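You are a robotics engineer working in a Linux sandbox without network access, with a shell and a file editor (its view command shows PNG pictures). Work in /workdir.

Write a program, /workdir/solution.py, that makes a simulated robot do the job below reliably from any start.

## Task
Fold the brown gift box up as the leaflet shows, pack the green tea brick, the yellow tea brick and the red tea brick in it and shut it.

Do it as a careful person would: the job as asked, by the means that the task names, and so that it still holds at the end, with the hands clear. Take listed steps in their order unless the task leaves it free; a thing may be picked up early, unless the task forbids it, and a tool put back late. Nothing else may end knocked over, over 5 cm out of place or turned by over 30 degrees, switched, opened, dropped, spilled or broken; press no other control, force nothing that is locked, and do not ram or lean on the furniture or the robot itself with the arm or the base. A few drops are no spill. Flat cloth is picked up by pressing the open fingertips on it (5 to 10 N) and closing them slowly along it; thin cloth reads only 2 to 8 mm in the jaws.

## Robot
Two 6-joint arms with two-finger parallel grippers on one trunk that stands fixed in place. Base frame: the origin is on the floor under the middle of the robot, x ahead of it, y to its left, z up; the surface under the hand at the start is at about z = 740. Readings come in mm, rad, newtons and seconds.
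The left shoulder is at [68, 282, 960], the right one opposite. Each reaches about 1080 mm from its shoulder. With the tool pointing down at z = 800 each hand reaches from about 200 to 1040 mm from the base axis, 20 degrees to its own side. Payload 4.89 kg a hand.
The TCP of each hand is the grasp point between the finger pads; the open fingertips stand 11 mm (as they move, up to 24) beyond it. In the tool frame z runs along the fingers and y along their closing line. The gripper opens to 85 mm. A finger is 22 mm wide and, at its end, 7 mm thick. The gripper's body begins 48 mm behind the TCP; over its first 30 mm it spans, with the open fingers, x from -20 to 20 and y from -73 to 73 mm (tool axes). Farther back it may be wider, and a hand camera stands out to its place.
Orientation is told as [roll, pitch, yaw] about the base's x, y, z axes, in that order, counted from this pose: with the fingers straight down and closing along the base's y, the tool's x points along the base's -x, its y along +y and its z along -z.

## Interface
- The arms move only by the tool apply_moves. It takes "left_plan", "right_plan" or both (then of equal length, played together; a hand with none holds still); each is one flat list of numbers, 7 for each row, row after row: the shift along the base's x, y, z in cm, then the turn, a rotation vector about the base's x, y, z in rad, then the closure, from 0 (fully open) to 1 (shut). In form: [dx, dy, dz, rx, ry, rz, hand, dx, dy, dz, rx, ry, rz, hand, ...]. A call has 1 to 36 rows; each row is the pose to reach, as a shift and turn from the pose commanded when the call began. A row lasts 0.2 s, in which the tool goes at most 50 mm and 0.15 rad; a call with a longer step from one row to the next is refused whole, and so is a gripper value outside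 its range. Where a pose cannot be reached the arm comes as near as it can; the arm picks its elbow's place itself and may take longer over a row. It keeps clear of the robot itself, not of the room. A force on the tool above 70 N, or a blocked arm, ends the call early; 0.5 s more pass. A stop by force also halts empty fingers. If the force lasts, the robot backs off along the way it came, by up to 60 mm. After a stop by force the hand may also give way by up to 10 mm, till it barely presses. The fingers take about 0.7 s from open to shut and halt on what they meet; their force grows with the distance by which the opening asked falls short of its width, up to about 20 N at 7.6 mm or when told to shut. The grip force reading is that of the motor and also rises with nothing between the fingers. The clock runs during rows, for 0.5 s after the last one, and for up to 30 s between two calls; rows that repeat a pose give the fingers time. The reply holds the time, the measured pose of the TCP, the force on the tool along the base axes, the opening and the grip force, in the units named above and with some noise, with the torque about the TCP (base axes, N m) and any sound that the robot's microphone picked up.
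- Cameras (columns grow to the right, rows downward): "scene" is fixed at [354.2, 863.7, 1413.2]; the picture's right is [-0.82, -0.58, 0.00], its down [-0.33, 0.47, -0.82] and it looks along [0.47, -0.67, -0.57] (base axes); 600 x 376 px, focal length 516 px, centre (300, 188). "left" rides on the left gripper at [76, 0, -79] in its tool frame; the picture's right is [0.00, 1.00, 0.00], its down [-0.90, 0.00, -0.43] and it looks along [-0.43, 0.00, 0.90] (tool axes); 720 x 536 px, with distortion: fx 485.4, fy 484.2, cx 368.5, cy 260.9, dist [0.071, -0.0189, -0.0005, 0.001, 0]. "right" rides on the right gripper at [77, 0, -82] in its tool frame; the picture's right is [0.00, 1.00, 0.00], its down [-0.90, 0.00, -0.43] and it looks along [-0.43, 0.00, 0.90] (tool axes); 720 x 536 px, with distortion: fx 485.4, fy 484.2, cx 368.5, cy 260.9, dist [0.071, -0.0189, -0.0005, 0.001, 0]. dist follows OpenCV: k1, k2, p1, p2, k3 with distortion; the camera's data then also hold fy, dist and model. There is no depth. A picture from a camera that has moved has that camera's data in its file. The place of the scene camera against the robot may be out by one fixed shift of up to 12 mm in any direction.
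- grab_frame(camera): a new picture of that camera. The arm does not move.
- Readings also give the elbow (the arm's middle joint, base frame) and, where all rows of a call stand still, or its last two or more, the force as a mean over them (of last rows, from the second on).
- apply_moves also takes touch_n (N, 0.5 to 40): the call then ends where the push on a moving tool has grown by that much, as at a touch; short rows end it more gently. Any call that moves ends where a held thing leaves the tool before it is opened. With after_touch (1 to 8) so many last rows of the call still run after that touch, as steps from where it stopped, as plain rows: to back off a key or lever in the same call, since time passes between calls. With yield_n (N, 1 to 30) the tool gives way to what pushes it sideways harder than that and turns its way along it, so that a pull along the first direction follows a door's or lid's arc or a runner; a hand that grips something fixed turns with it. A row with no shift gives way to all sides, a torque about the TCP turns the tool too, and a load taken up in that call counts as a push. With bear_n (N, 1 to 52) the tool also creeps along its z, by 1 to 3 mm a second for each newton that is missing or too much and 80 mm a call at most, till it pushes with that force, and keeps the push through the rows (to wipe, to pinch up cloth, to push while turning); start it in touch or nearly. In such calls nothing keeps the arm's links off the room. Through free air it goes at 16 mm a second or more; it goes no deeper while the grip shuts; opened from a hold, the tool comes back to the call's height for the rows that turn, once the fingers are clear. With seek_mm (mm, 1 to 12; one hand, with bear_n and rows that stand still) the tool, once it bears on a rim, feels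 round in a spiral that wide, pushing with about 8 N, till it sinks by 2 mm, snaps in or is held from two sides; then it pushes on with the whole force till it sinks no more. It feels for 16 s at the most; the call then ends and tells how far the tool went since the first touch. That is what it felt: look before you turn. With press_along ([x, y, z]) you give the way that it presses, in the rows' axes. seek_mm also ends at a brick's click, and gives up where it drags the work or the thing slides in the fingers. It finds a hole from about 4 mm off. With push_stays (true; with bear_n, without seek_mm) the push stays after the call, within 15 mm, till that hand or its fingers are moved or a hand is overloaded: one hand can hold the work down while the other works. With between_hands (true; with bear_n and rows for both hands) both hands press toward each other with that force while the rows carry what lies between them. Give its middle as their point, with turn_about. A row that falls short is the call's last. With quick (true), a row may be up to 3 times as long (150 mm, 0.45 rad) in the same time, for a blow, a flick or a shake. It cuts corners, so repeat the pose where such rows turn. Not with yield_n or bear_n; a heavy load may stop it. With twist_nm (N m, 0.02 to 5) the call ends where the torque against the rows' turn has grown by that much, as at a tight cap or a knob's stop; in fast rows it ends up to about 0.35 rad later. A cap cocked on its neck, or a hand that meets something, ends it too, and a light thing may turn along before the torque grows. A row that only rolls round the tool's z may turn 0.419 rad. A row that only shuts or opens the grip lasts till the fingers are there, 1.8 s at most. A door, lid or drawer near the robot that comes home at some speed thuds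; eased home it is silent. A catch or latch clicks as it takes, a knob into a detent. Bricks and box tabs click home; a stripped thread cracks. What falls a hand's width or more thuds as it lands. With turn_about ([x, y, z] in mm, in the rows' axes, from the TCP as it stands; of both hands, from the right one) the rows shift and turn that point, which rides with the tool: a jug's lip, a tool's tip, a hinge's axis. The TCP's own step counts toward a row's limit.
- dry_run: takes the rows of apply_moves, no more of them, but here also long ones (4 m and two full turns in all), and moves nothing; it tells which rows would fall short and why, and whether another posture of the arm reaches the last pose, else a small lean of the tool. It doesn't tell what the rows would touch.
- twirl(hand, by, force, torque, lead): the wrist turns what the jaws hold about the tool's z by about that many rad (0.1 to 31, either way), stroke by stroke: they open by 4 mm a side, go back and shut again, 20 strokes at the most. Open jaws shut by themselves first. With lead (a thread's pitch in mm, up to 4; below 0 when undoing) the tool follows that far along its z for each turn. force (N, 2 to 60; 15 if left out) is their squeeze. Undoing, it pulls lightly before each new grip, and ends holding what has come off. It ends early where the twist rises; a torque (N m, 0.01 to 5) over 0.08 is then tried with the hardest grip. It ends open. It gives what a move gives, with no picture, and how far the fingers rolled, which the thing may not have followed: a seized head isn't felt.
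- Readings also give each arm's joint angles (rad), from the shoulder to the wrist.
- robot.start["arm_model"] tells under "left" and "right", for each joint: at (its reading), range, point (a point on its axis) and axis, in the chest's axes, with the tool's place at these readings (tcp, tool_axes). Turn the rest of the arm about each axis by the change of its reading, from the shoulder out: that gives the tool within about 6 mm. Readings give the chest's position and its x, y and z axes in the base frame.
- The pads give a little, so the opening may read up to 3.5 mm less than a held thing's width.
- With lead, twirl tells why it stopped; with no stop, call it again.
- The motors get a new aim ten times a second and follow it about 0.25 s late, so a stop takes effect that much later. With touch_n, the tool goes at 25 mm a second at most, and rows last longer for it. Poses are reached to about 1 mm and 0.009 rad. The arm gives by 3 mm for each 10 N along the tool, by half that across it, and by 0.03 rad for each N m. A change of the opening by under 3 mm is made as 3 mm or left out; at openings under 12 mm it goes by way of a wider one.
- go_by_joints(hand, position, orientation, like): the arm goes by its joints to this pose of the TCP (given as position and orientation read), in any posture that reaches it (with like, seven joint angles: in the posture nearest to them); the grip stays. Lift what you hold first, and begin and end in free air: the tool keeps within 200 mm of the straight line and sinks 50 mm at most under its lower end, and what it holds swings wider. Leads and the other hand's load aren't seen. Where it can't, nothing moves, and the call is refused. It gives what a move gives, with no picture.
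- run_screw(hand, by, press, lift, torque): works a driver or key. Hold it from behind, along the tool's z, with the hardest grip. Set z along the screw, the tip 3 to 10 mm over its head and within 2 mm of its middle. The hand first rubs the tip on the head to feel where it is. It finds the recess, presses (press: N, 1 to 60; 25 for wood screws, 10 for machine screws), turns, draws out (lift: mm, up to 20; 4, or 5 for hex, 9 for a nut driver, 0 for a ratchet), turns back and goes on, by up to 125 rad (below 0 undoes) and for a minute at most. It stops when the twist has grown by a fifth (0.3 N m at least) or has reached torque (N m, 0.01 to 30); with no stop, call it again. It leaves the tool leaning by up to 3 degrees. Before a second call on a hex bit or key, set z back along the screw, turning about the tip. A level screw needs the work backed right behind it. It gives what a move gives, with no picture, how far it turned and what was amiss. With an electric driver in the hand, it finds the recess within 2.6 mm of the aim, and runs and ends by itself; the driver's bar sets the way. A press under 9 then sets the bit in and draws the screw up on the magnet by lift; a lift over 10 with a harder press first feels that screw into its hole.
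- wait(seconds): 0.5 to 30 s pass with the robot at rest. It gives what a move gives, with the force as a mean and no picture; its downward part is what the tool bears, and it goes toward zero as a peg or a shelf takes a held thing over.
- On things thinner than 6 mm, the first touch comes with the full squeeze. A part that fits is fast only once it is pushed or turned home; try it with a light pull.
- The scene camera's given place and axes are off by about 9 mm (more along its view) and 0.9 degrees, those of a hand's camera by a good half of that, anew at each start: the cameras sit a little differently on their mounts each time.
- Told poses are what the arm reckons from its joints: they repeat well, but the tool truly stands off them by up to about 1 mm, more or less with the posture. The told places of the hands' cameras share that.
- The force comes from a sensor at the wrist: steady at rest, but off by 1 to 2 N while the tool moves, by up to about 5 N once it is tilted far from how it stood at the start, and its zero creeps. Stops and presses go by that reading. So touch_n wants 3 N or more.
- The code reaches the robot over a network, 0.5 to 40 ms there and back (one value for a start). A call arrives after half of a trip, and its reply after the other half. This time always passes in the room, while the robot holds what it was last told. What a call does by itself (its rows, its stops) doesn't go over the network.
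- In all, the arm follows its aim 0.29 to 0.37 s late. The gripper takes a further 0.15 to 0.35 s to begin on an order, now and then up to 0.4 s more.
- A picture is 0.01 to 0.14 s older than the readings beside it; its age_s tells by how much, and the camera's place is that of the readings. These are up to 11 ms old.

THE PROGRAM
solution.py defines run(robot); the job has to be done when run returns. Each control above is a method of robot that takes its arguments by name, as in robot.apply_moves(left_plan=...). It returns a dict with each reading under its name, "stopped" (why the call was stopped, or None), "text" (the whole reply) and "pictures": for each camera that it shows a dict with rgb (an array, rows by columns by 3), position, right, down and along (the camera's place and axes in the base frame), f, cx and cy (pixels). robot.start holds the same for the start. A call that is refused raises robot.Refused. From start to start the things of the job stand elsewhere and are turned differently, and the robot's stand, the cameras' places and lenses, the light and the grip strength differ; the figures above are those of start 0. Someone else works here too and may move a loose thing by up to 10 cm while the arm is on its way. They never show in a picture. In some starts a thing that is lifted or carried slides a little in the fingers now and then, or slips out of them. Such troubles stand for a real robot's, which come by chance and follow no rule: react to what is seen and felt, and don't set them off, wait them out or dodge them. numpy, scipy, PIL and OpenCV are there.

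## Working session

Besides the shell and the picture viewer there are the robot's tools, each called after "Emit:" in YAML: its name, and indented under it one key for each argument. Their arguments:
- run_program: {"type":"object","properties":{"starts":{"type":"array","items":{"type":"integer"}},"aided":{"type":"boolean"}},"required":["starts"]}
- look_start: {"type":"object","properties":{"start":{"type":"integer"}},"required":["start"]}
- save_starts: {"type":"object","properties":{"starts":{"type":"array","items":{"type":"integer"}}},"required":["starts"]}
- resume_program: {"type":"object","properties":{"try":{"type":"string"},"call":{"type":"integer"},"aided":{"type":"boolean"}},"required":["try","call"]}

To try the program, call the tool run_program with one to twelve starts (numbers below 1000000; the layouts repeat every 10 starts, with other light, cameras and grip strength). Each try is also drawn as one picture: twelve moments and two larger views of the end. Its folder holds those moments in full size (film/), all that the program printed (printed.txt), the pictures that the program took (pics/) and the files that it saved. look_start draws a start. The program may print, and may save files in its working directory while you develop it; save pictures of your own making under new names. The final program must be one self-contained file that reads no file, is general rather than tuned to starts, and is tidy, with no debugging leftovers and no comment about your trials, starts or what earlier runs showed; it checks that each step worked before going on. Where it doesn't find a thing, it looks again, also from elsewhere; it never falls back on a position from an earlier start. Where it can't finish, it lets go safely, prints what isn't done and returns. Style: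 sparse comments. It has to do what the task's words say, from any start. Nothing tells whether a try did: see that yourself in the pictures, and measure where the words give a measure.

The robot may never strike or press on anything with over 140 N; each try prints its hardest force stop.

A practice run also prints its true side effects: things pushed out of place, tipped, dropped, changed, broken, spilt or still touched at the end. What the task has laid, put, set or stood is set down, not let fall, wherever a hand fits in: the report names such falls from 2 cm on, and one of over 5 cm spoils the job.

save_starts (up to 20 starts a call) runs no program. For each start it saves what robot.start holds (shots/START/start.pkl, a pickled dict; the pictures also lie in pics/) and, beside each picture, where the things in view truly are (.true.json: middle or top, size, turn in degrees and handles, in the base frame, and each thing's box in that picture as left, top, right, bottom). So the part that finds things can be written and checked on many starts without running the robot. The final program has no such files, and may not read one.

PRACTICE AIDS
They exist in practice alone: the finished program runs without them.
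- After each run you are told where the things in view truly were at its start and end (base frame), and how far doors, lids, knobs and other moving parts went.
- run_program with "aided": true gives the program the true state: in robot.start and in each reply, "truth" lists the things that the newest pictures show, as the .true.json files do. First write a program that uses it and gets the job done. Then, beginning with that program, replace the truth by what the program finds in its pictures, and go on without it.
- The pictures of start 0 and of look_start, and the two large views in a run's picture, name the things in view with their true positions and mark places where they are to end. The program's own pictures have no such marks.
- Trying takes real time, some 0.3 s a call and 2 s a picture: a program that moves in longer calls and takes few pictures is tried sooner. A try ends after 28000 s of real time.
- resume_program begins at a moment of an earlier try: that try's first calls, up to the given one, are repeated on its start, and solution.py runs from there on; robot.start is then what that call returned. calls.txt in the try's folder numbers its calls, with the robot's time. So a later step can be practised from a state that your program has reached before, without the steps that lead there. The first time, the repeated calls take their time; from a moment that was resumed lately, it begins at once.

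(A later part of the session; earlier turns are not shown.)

Emit:
run_program:
  starts: [0]
  aided: true

```text
start 0: the program ran to its end; ended at 22 s after 21 calls; force stops 0; side effects: none; picture: runs/003_start0/film.png
truly, at the start (base frame, mm): brown gift box middle [776.0, 100.0, 741.0], turned -113.0 degrees; tea brick middle [710.0, -158.0, 749.0], turned -48.0 degrees; brown gift box inside top [778.0, 99.0, 743.0], turned -113.0 degrees; tea brick middle [834.0, -204.0, 749.0], turned 38.0 degrees; tea brick middle [638.0, 356.0, 749.0], turned 41.0 degrees; brown gift box inner wall middle [649.0, 154.0, 741.0], turned to 0.0 degrees (shut 90.0, open 0.0); brown gift box left front ear middle [737.0, 235.0, 741.0], turned to -0.0 degrees (shut 90.0, open 0.0); brown gift box wall top middle [673.0, 144.0, 741.0], turned to -0.0 degrees (shut 90.0, open 0.0); brown gift box front wall middle [696.0, 134.0, 741.0], turned to -0.0 degrees (shut 90.0, open 0.0); brown gift box right side middle [733.0, 0.0, 741.0], turned to 0.0 degrees (shut 90.0, open 0.0); brown gift box right back ear middle [813.0, -34.0, 741.0], turned to 0.0 degrees (shut 90.0, open 0.0); brown gift box right front ear middle [651.0, 35.0, 741.0], turned to -0.0 degrees (shut 90.0, open 0.0); brown gift box left side middle [819.0, 200.0, 741.0], turned to 0.0 degrees (shut 90.0, open 0.0); brown gift box right lid wing middle [895.0, -58.0, 741.0], turned to 0.0 degrees (shut 90.0, open 0.0); brown gift box back wall middle [856.0, 66.0, 741.0], turned to -0.0 degrees (shut 90.0, open 0.0); brown gift box lid middle [931.0, 34.0, 741.0], turned to -0.0 degrees (shut 90.0, open 0.0)
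truly, at the end (base frame, mm): brown gift box middle [776.0, 100.0, 741.0], turned -113.0 degrees; tea brick middle [710.0, -158.0, 749.0], turned -48.0 degrees; brown gift box inside top [778.0, 99.0, 743.0], turned -113.0 degrees; tea brick middle [834.0, -204.0, 749.0], turned 38.0 degrees; tea brick middle [638.0, 356.0, 749.0], turned 41.0 degrees; brown gift box front wall middle [696.0, 134.0, 741.0], turned to -0.0 degrees (shut 90.0, open 0.0); brown gift box wall top middle [673.0, 144.0, 741.0], turned to -0.0 degrees (shut 90.0, open 0.0); brown gift box right side middle [733.0, 0.0, 741.0], turned to 0.0 degrees (shut 90.0, open 0.0); brown gift box back wall middle [856.0, 66.0, 741.0], turned to -0.0 degrees (shut 90.0, open 0.0); brown gift box left side middle [819.0, 200.0, 741.0], turned to 0.0 degrees (shut 90.0, open 0.0); brown gift box inner wall middle [649.0, 154.0, 741.0], turned to 0.0 degrees (shut 90.0, open 0.0); brown gift box right front ear middle [651.0, 35.0, 741.0], turned to -0.0 degrees (shut 90.0, open 0.0); brown gift box left front ear middle [737.0, 235.0, 741.0], turned to -0.0 degrees (shut 90.0, open 0.0); brown gift box right back ear middle [813.0, -34.0, 741.0], turned to 0.0 degrees (shut 90.0, open 0.0); brown gift box left back ear middle [898.0, 166.0, 741.0], turned to 0.0 degrees (shut 90.0, open 0.0); brown gift box lid middle [931.0, 34.0, 741.0], turned to -0.0 degrees (shut 90.0, open 0.0)
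truly, parts that move: brown gift box inner wall turns from 90 (shut) to 0 (open) degrees: 0 at the start, 0 to 0 on the way, 0 at the end; brown gift box left front ear turns from 90 (shut) to 0 (open) degrees: -0 at the start, -0 to -0 on the way, -0 at the end; brown gift box wall top turns from 90 (shut) to 0 (open) degrees: -0 at the start, -0 to -0 on the way, -0 at the end; brown gift box front wall turns from 90 (shut) to 0 (open) degrees: -0 at the start, -0 to -0 on the way, -0 at the end; brown gift box right side turns from 90 (shut) to 0 (open) degrees: 0 at the start, 0 to 0 on the way, 0 at the end; brown gift box right back ear turns from 90 (shut) to 0 (open) degrees: 0 at the start, 0 to 0 on the way, 0 at the end; brown gift box right front ear turns from 90 (shut) to 0 (open) degrees: -0 at the start, -0 to -0 on the way, -0 at the end; brown gift box left side turns from 90 (shut) to 0 (open) degrees: 0 at the start, 0 to 0 on the way, 0 at the end
gift box right back ear', 'centre': [813.0, -34.0, 741.0], 'handles': [[832.0, -38.0, 741.0]], 'moves': 'turns', 'axis': [-0.39, -0.92, 0.0], 'pivot': [789.0, -25.0, 741.0], 'now': 0.0, 'shut_open': [90.0, 0.0]}, {'name': 'brown gift box right front ear', 'centre': [651.0, 35.0, 741.0], 'handles': [[632.0, 47.0, 741.0]], 'moves': 'turns', 'axis': [0.39, 0.92, 0.0], 'pivot': [677.0, 23.0, 741.0], 'now': -0.0, 'shut_open': [90.0, 0.0]}, {'name': 'brown gift box left side', 'centre': [819.0, 200.0, 741.0], 'moves': 'turns', 'axis': [0.92, -0.39, 0.0], 'pivot': [810.0, 179.0, 741.0], 'now': 0.0, 'shut_open': [90.0, 0.0]}, {'name': 'brown gift box right lid wing', 'centre': [895.0, -58.0, 741.0], 'handles': [[899.0, -74.0, 741.0]], 'moves': 'turns', 'axis': [-0.92, 0.39, 0.0], 'pivot': [899.0, -42.0, 741.0], 'now':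 0.0, 'shut_open': [90.0, 0.0]}, {'name': 'brown gift box back wall', 'centre': [856.0, 66.0, 741.0], 'moves': 'turns', 'axis': [-0.39, -0.92, 0.0], 'pivot': [835.0, 75.0, 741.0], 'now': -0.0, 'shut_open': [90.0, 0.0]}, {'name': 'brown gift box lid', 'centre': [931.0, 34.0, 741.0], 'moves': 'turns', 'axis': [-0.39, -0.92, 0.0], 'pivot': [876.0, 57.0, 741.0], 'now': -0.0, 'shut_open': [90.0, 0.0]}]
t: 2.4
left_position: [800.0, 420.1, 1020.1]
left_orientation: [0.003, -0.609, 0.274]
left_force: [-0.3, 0.6, -0.7]
left_ft_torque: [-0.04, -0.11, -0.05]
left_grip_width: 85.1
left_grasp_force: 0.1
left_joint angles: [-0.161, 0.405, 0.0, 1.669, 2.679, 1.639, 0.094]
left_elbow: [227.0, 440.1, 1350.8]
right_position: [666.5, -176.4, 1034.2]
right_orientation: [0.0, 0.0, 0.0]
right_force: [-0.3, 0.0, 0.3]
right_ft_torque: [0.01, -0.05, 0.0]
right_grip_width: 85.1
right_grasp_force: 0.0
right_joint angles: [0.175, 0.377, 0.0, 1.398, 1.773, 1.571, 0.176]
right_elbow: [213.1, -386.1, 1355.0]
left joints allow a turn about the tool's z of: [3.142, -2.967]
chest position: [-0.1, -0.1, 960.2]
chest axes: [[1.0, 0.0, 0.0001], [0.0, 1.0, 0.0], [-0.0001, 0.0, 1.0]] dict_keys(['stopped', 'text', 't', 'left_position', 'left_orientation', 'left_force', 'left_ft_torque', 'left_grip_width', 'left_grasp_force', 'left_joint angles', 'left_elbow', 'right_position', 'right_orientation', 'right_force', 'right_ft_torque', 'right_grip_width', 'right_grasp_force', 'right_joint angles', 'right_elbow', "left joints allow a turn about the tool's z of", 'chest position', 'chest axes', 'truth', 'pictures']) dict_keys([])
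taken dict_keys(['stopped', 'text', 'taken', 'truth', 'pictures'])
```

```bash
cd /workdir; ls -R runs/003_start0; cat runs/003_start0/calls.txt | head -30
```

```text
runs/003_start0:
calls.txt
film
film.png
pics
printed.txt
solution.py
top.pkl
top2.pkl
top3.pkl

runs/003_start0/film:
00_0s.png
01_0s.png
02_6s.png
03_6s.png
04_11s.png
05_11s.png
06_17s.png
07_17s.png
08_22s.png
09_22s.png
10_22s.png
11_22s.png

runs/003_start0/pics:
000_left.json
000_left.png
000_right.json
000_right.png
000_scene.json
000_scene.png
002_left.json
002_left.png
004_left.json
004_left.png
007_left.json
007_left.png
009_left.json
009_left.png
012_left.json
012_left.png
014_left.json
014_left.png
016_left.json
016_left.png
020_right.json
020_right.png
022_right.json
022_right.png
025_right.json
025_right.png
1 2.4 s apply_moves
2 2.4 s grab_frame
3 4.1 s apply_moves
4 4.1 s grab_frame
5 5.6 s apply_moves
6 5.6 s grab_frame
7 8.0 s apply_moves
8 8.0 s grab_frame
9 11.1 s apply_moves
10 11.1 s grab_frame
11 12.6 s apply_moves
12 12.6 s grab_frame
13 14.3 s apply_moves
14 14.3 s grab_frame
15 16.8 s apply_moves
16 19.0 s apply_moves
17 19.0 s grab_frame
18 20.7 s apply_moves
19 20.7 s grab_frame
20 21.9 s apply_moves
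21 21.9 s grab_frame
```

View /workdir/runs/003_start0/film.png

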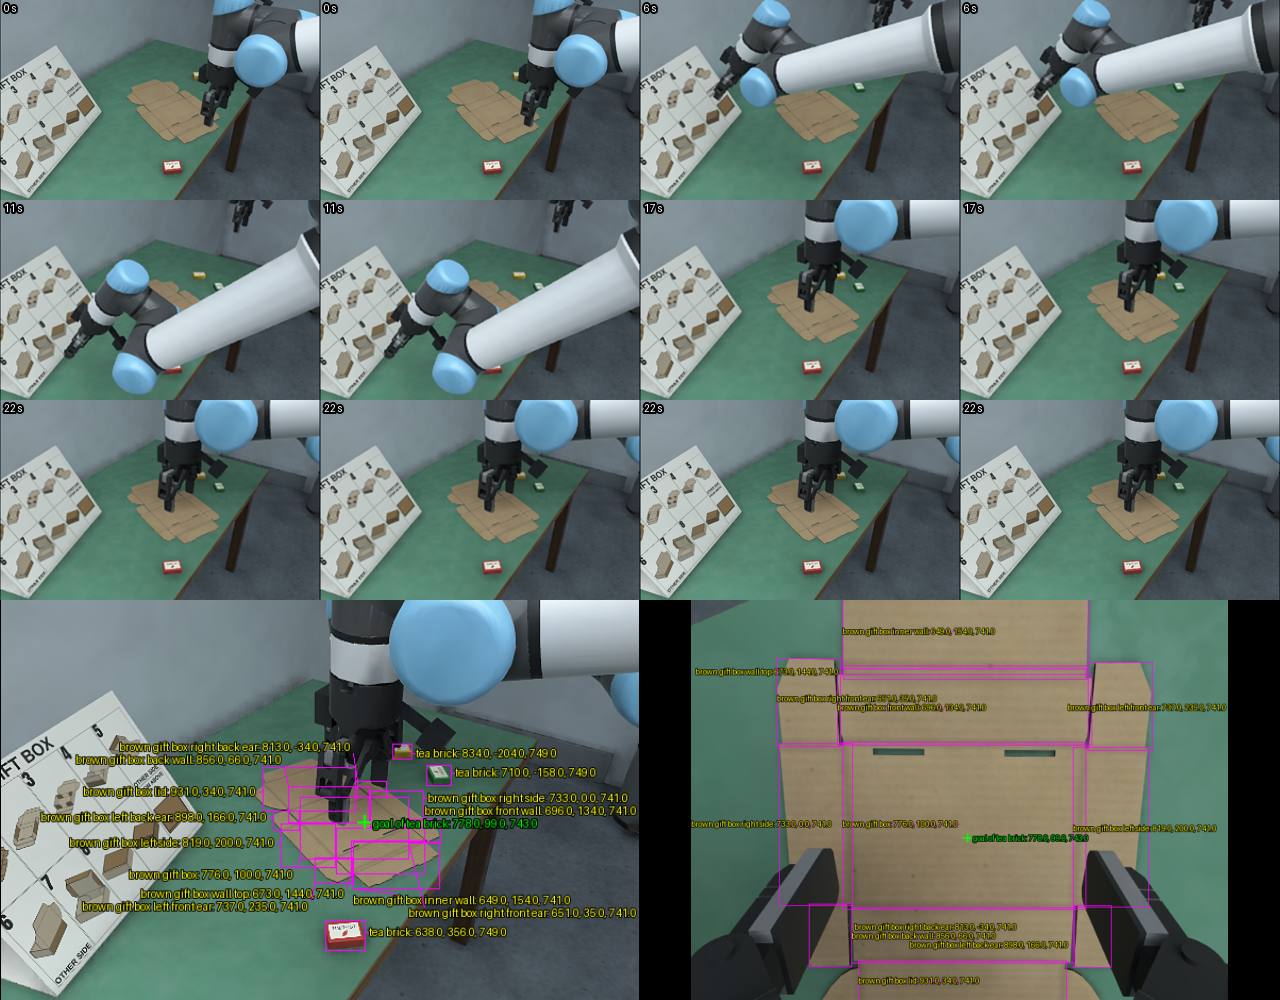

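```bash
cd /workdir/runs/003_start0/pics; python3 -c "
import cv2,numpy as np
ims=[cv2.imread(f'{n:03d}_left.png')[::-1,::-1] for n in (2,4,7,9,12,14,16)]
cv2.imwrite('/workdir/my/leaf.png',np.vstack([np.hstack(ims[0:2]),np.hstack(ims[2:4]),np.hstack(ims[4:6])]))
ims=[cv2.imread(f'{n:03d}_right.png')[::-1,::-1] for n in (20,22,25)]
cv2.imwrite('/workdir/my/top.png',np.vstack([np.hstack(ims[0:2]),np.hstack([ims[2],ims[2]*0])]))
"
```

```text
(no output)
```

View /workdir/my/leaf.png

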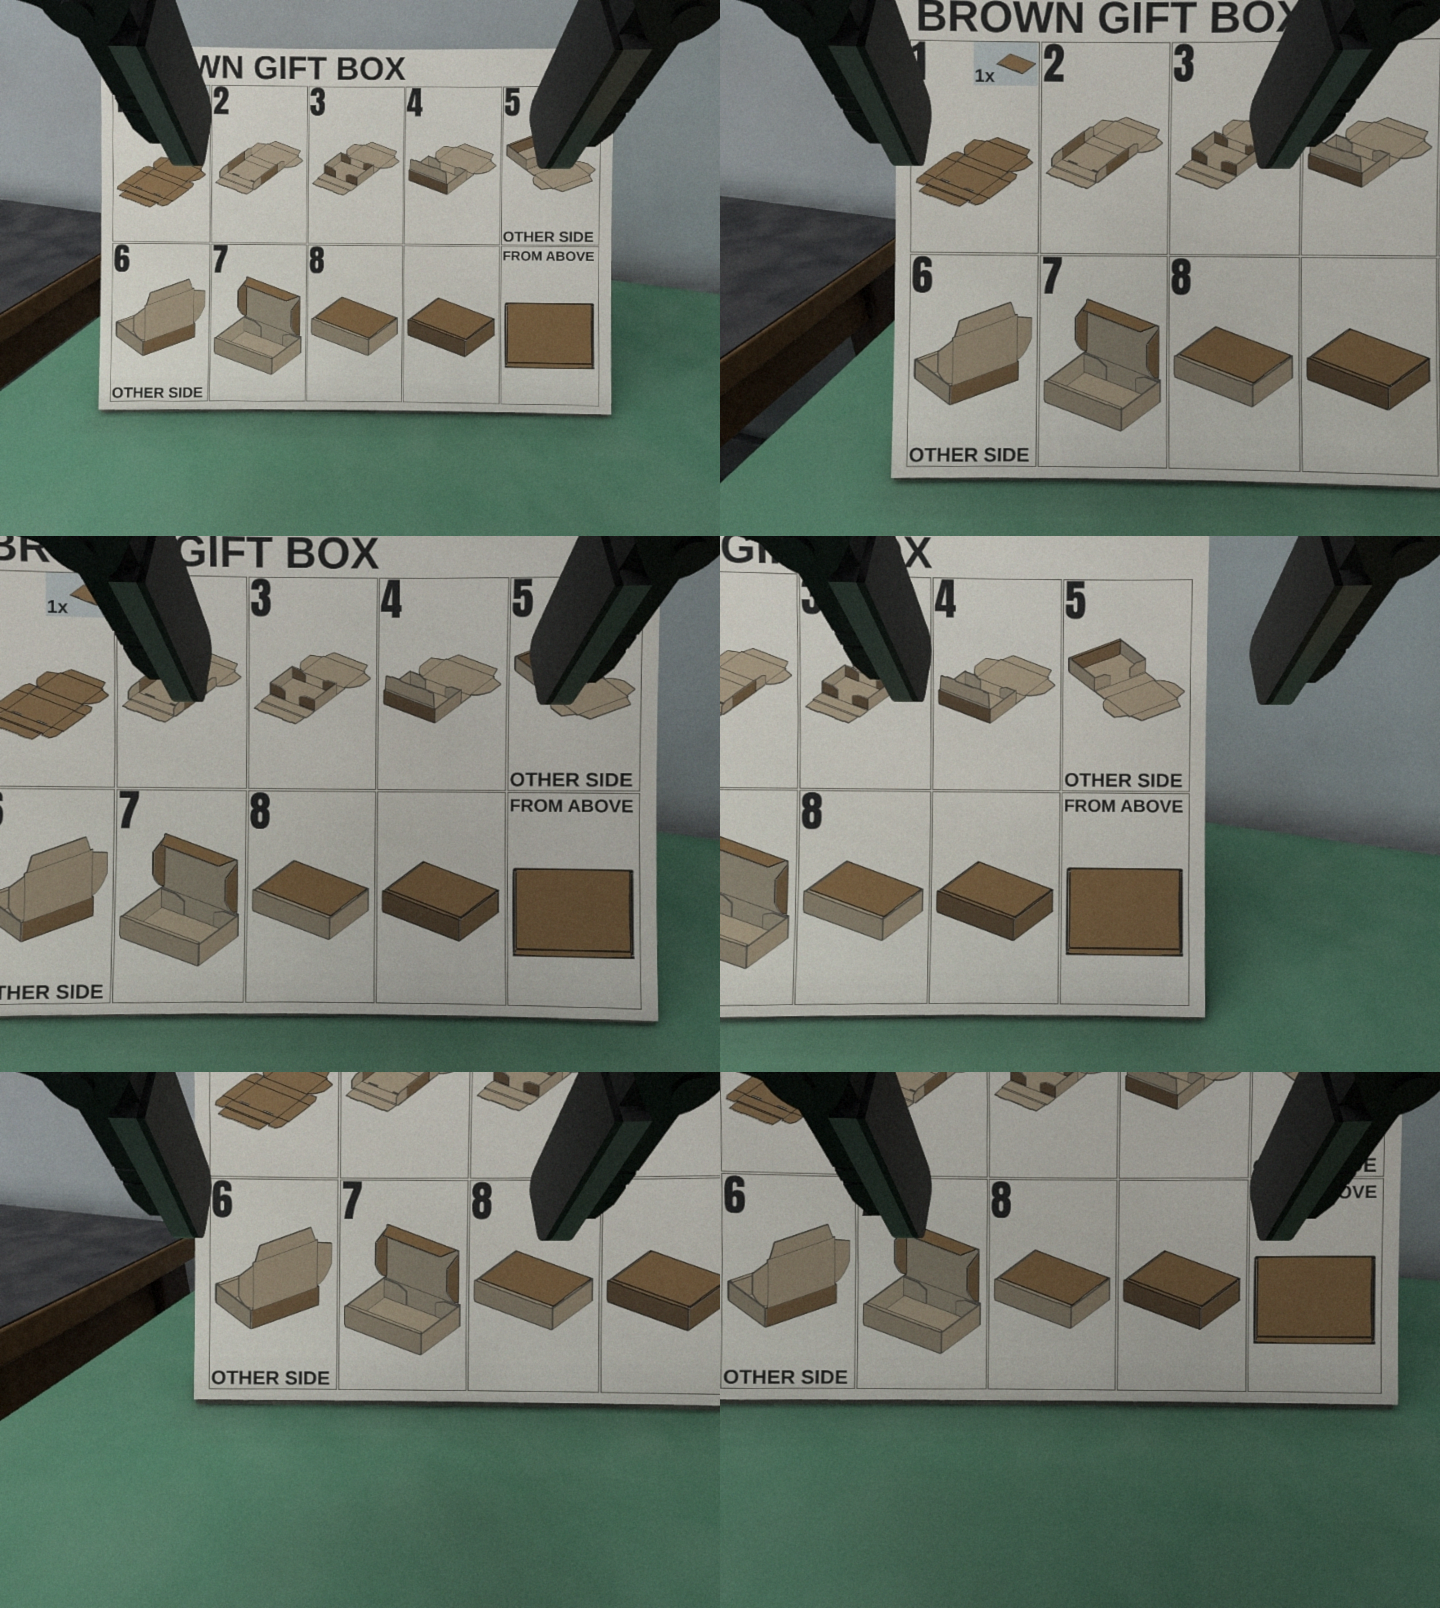

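View /workdir/my/top.png

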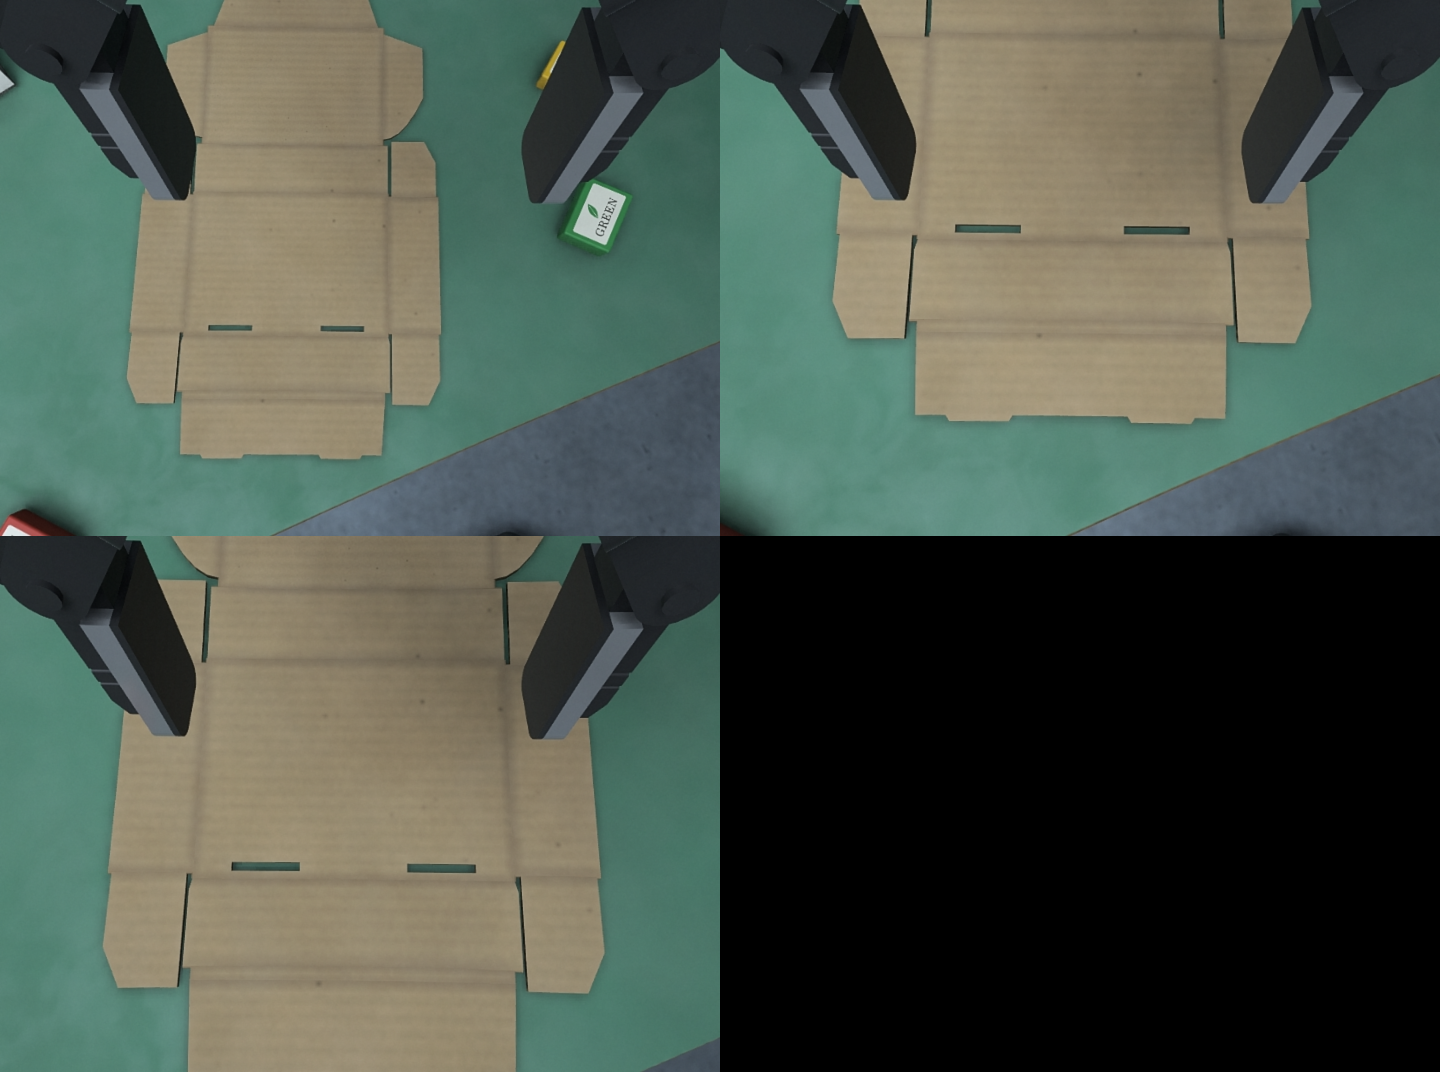

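```bash
cd /workdir; cat > vis0.py <<'E'
import numpy as np, cv2
def project(pic,P):
    P=np.asarray(P,float); d=P-pic['position']
    z=d@pic['along']; x=d@pic['right']/z; y=d@pic['down']/z
    if 'dist' in pic:
        k1,k2,p1,p2,k3=pic['dist']; r2=x*x+y*y; s=1+k1*r2+k2*r2*r2+k3*r2**3
        x,y=x*s+2*p1*x*y+p2*(r2+2*x*x), y*s+p1*(r2+2*y*y)+2*p2*x*y
    return np.stack([x*pic['f']+pic['cx'],y*pic.get('fy',pic['f'])+pic['cy']],-1)
def rectify(pic,c,yaw,xr,yr,s,z):
    xs=np.arange(xr[0],xr[1],1/s); ys=np.arange(yr[1],yr[0],-1/s)
    X,Y=np.meshgrid(xs,ys); a=np.radians(yaw)
    P=np.stack([c[0]+X*np.cos(a)-Y*np.sin(a),c[1]+X*np.sin(a)+Y*np.cos(a),X*0+z],-1)
    uv=project(pic,P).astype(np.float32)
    return cv2.remap(pic['rgb'][:,:,::-1].copy(),uv[...,0],uv[...,1],cv2.INTER_CUBIC)
E
python3 -c "
import pickle,cv2,numpy as np
from vis0 import *
ims=[]
for n in ['top','top3']:
    pic=pickle.load(open(f'runs/003_start0/{n}.pkl','rb'))['pictures']['right']
    im=rectify(pic,[776,100],-113,(-150,150),(-180,280),3,742.5)
    for x in range(-150,150,10): cv2.line(im,((x+150)*3,0),((x+150)*3,12 if x%50 else 30),(0,0,255),1)
    for y in range(-180,280,10): cv2.line(im,(0,(280-y)*3),(12 if y%50 else 30,(280-y)*3),(0,0,255),1)
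    ims.append(im)
cv2.imwrite('my/rect.png',np.hstack(ims))
a=cv2.imread('runs/003_start0/pics/004_left.png')[::-1,::-1]
b=cv2.imread('runs/003_start0/pics/009_left.png')[::-1,::-1]
c=cv2.imread('runs/003_start0/pics/007_left.png')[::-1,::-1]
cr=[a[100:230,310:450],c[90:220,240:380],c[90:220,370:510],b[85:215,335:475],a[285:435,180:320][:130],a[295:445,310:450][:140][5:135]]
cr=[cv2.resize(x,None,fx=4,fy=4,interpolation=cv2.INTER_CUBIC) for x in cr]
cv2.imwrite('my/leafz.png',np.clip(np.vstack([np.hstack(cr[:3]),np.hstack(cr[3:])])*1.4,0,255))
"
```

```text
[ WARN:0@0.727] global loadsave.cpp:1063 imwrite_ Unsupported depth image for selected encoder is fallbacked to CV_8U.
```

View /workdir/my/rect.png

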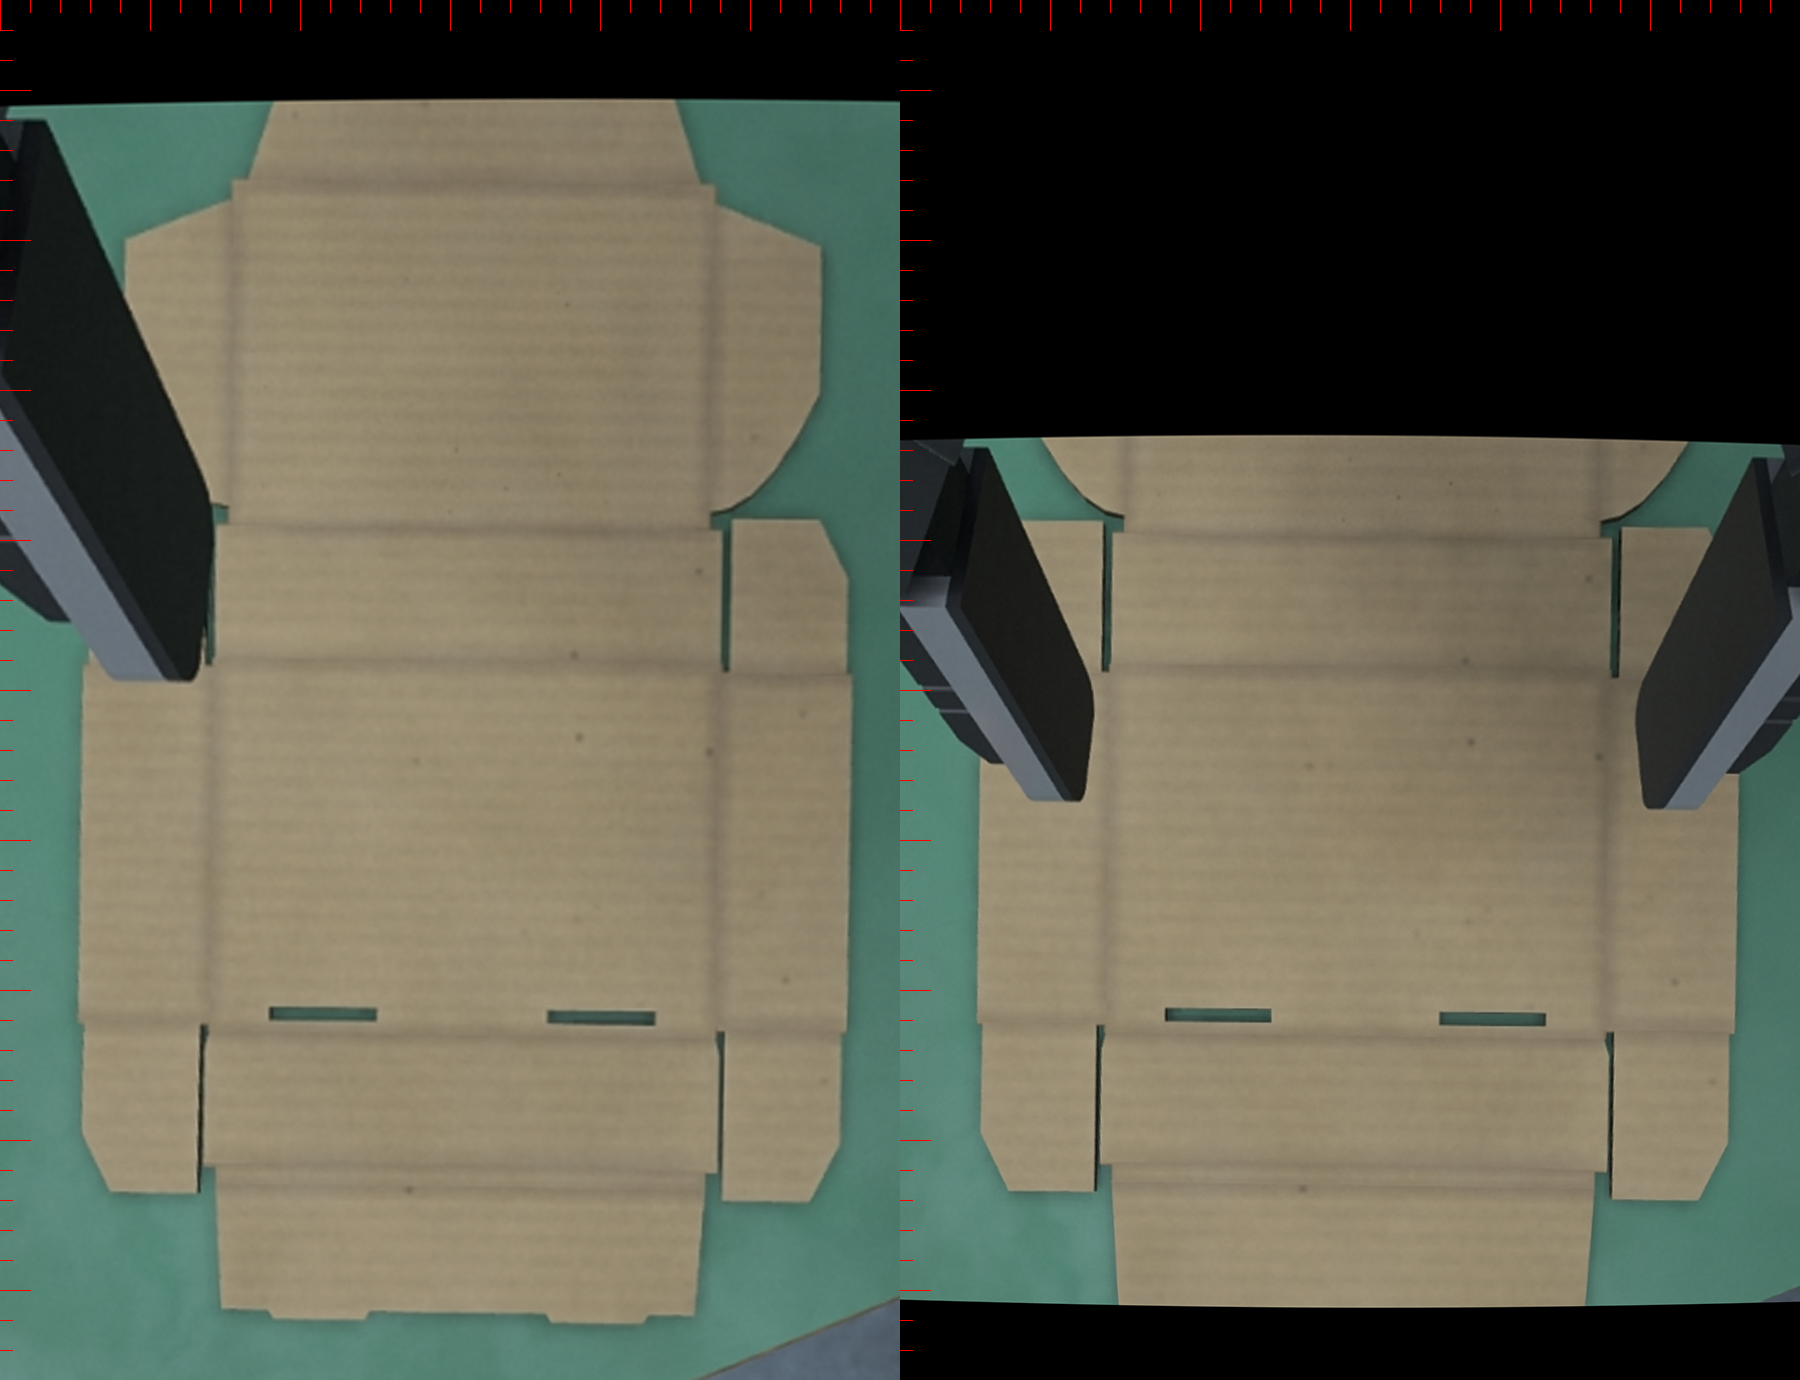

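View /workdir/my/leafz.png

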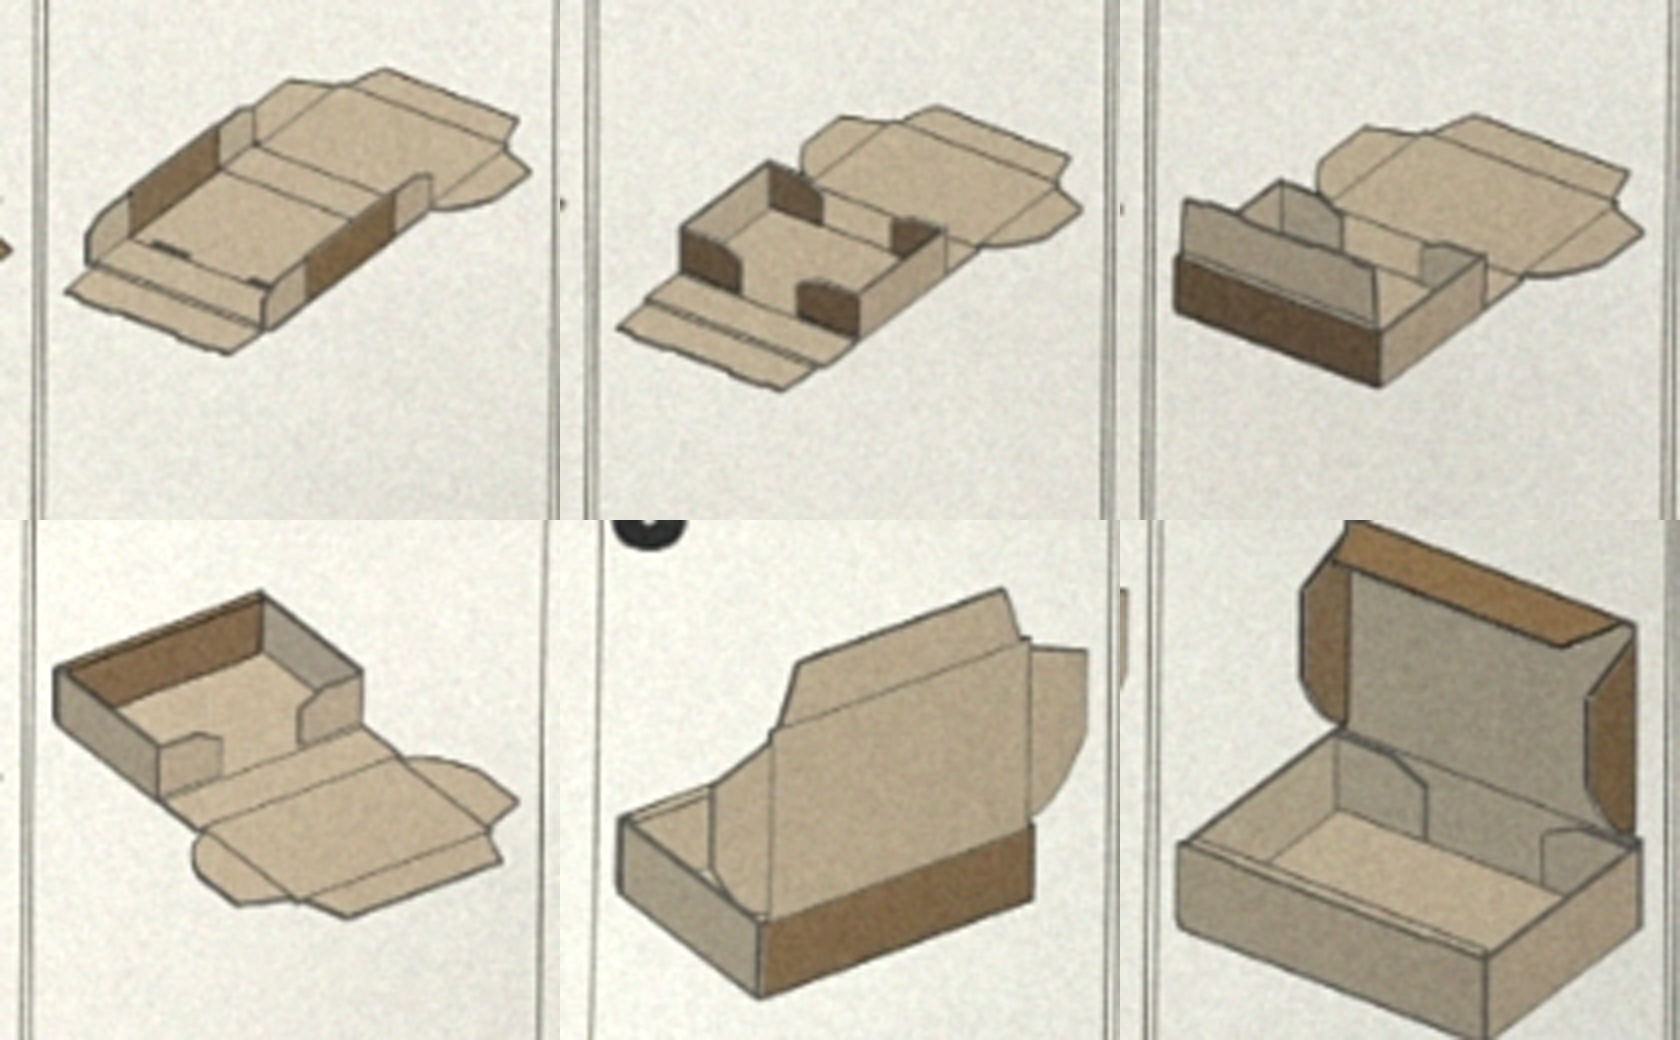

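```bash
cd /workdir; cat > lib1.py <<'E'
import numpy as np, cv2, pickle
from scipy.spatial.transform import Rotation as Rot
np.set_printoptions(precision=1,suppress=True,linewidth=200)
R0=np.diag([-1.,1,-1])
HANDS=('left','right')
def rv(v): return Rot.from_rotvec(v).as_matrix()
def rz(d): return rv([0,0,np.radians(d)])
def ry(d): return rv([0,np.radians(d),0])
def rx(d): return rv([np.radians(d),0,0])
def pose(r,h):
    return np.array(r[h+'_position'],float), Rot.from_euler('xyz',r[h+'_orientation']).as_matrix()@R0
class Rig:
    def __init__(s,robot):
        s.r=robot; s.last=robot.start
        s.cmd={h:pose(s.last,h) for h in HANDS}
        s.g={h:float(np.clip(1-s.last[h+'_grip_width']/85,0,1)) for h in HANDS}
        s.T={}; s.note(s.last); s.n=0
    def note(s,r):
        for t in r.get('truth') or []:
            if t['name']!='tea brick': s.T[t['name'].replace('brown gift box','').strip()]=t
    def path(s,left=None,right=None,step=40,turn=0.13,hold=0,**kw):
        W={h:w for h,w in(('left',left),('right',right)) if w}
        n=max(len(w) for w in W.values())
        rows={h:[] for h in W}
        cur={h:(*s.cmd[h],s.g[h]) for h in W}
        for i in range(n):
            nxt={}
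            for h,w in W.items():
                q=w[min(i,len(w)-1)]
                nxt[h]=tuple(cur[h][k] if k>=len(q) or q[k] is None else q[k] for k in range(3))
            d={h:(np.array(nxt[h][0],float)-cur[h][0],Rot.from_matrix(nxt[h][1]@cur[h][1].T).as_rotvec()) for h in W}
            m=int(max(1,*[np.ceil(max(np.linalg.norm(a)/step,np.linalg.norm(b)/turn)) for a,b in d.values()]))
            for h in W:
                for j in range(1,m+1):
                    rows[h].append((cur[h][0]+d[h][0]*j/m,rv(d[h][1]*j/m)@cur[h][1],nxt[h][2]))
                cur[h]=rows[h][-1]
        for h in W: rows[h]+=[rows[h][-1]]*hold
        N=len(rows[h])
        for a in range(0,N,36):
            plans={}
            for h in W:
                p0,Q=s.cmd[h]
                plans[h+'_plan']=[float(x) for p,R,g in rows[h][a:a+36] for x in [*(p-p0)/10,*Rot.from_matrix(R@Q.T).as_rotvec(),g]]
            s.last=s.r.apply_moves(**plans,**kw); s.note(s.last); s.n+=1
            for h in W:
                p,R,g=rows[h][a:a+36][-1]; s.cmd[h]=(p,R); s.g[h]=g
            if s.last['stopped']:
                print('STOP',s.last['stopped'])
                for h in W: s.cmd[h]=pose(s.last,h)
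                break
        return s.last
    def look(s,cam):
        r=s.r.grab_frame(camera=cam); s.note(r); s.n+=1
        return r['pictures'][cam]
    def frame(s):
        b=s.T['']; ax=s.T.get('front wall',{}).get('axis')
        s.c=np.array([b['centre'][0],b['centre'][1],740.]); s.Q=rz(b['yaw'])
    def W(s,p): return s.c+s.Q@np.array(p,float)
    def Bx(s,p): return s.Q.T@(np.array(p,float)-s.c)
    def ang(s,*names):
        return ' '.join(f"{''.join(w[0] for w in k.split()).upper() if k!='lid' else 'LID'}={t['now']:.0f}" for k,t in sorted(s.T.items()) if 'now' in t and (not names or k in names))
    def show(s,tag=''):
        L=s.last; b=s.T['']
        o=f"[{s.n}] {tag} "
        for h in HANDS:
            p,R=pose(L,h)
            o+=f"{h[0]}:{s.Bx(p+R[:,2]*tiplen(L[h+'_grip_width']))} F{s.Q.T@np.array(L[h+'_force'])} w{L[h+'_grip_width']:.1f} "
        print(o,'box',s.Bx(b['centre']),b['yaw'],b.get('tilt'),s.ang())
def tiplen(w):
    return float(np.interp(w,[0,20,40,60,85],[24,23.5,21.7,18.3,11]))
def tip(p,R,g=1.0):
    return (np.array(p,float)-R[:,2]*tiplen(85*(1-g)),R,g)
E
cat > e1.py <<'E'
def run(robot):
    b=Rig(robot); b.look('scene'); b.frame()
    RL=rx(-20)@rz(-90)@R0     # leaning to the left
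    RR=rx(0)@rz(0)@R0
    b.path(left=[tip(b.W([-40,0,100]),RL)],right=[tip(b.W([150,0,100]),RR)],hold=2); b.show()
    b.look('scene')
    b.path(left=[tip(b.W([-40,0,15]),RL)],right=[tip(b.W([145,0,10]),RR)],hold=2); b.show()
    for z in [6,4,3,2,1,0,-1,-2]:
        b.path(right=[tip(b.W([145,0,z]),RR)],hold=2); b.show(f'z={z}')
    b.path(right=[tip(b.W([145,0,5]),RR)],hold=2); b.show()
    r=b.path(right=[tip(b.W([145,0,-5]),RR)],touch_n=3,step=2); b.show('touch'); print(r['text'])
    b.path(right=[b.cmd['right']],hold=3); b.show('still')
    p=b.cmd['right'][0]
    b.path(right=[(p+[0,0,5],)],hold=3); b.show('up5')
    b.cmd['right']=pose(b.last,'right')
    for z in [8,6,4,2,0,-2]:
        b.path(left=[tip(b.W([-40,0,z]),RL)],hold=2); b.show(f'z={z}')
    b.look('scene')
    for x in [142,140,139,138,137,136]:
        b.path(right=[tip(b.W([x,0,1]),RR)],hold=2); b.show(f'x={x}')
    for a in [5,10,15,20,30,40]:
        a=np.radians(a)
        b.path(right=[tip(b.W([86.5+6.5+43*np.cos(a),0,1+43*np.sin(a)]),RR)],hold=2,step=3); b.show(f'a={np.degrees(a):.0f}')
    b.look('scene');b.look('left');b.look('right')
E
cat lib1.py e1.py > solution.py
```

```text
(no output)
```

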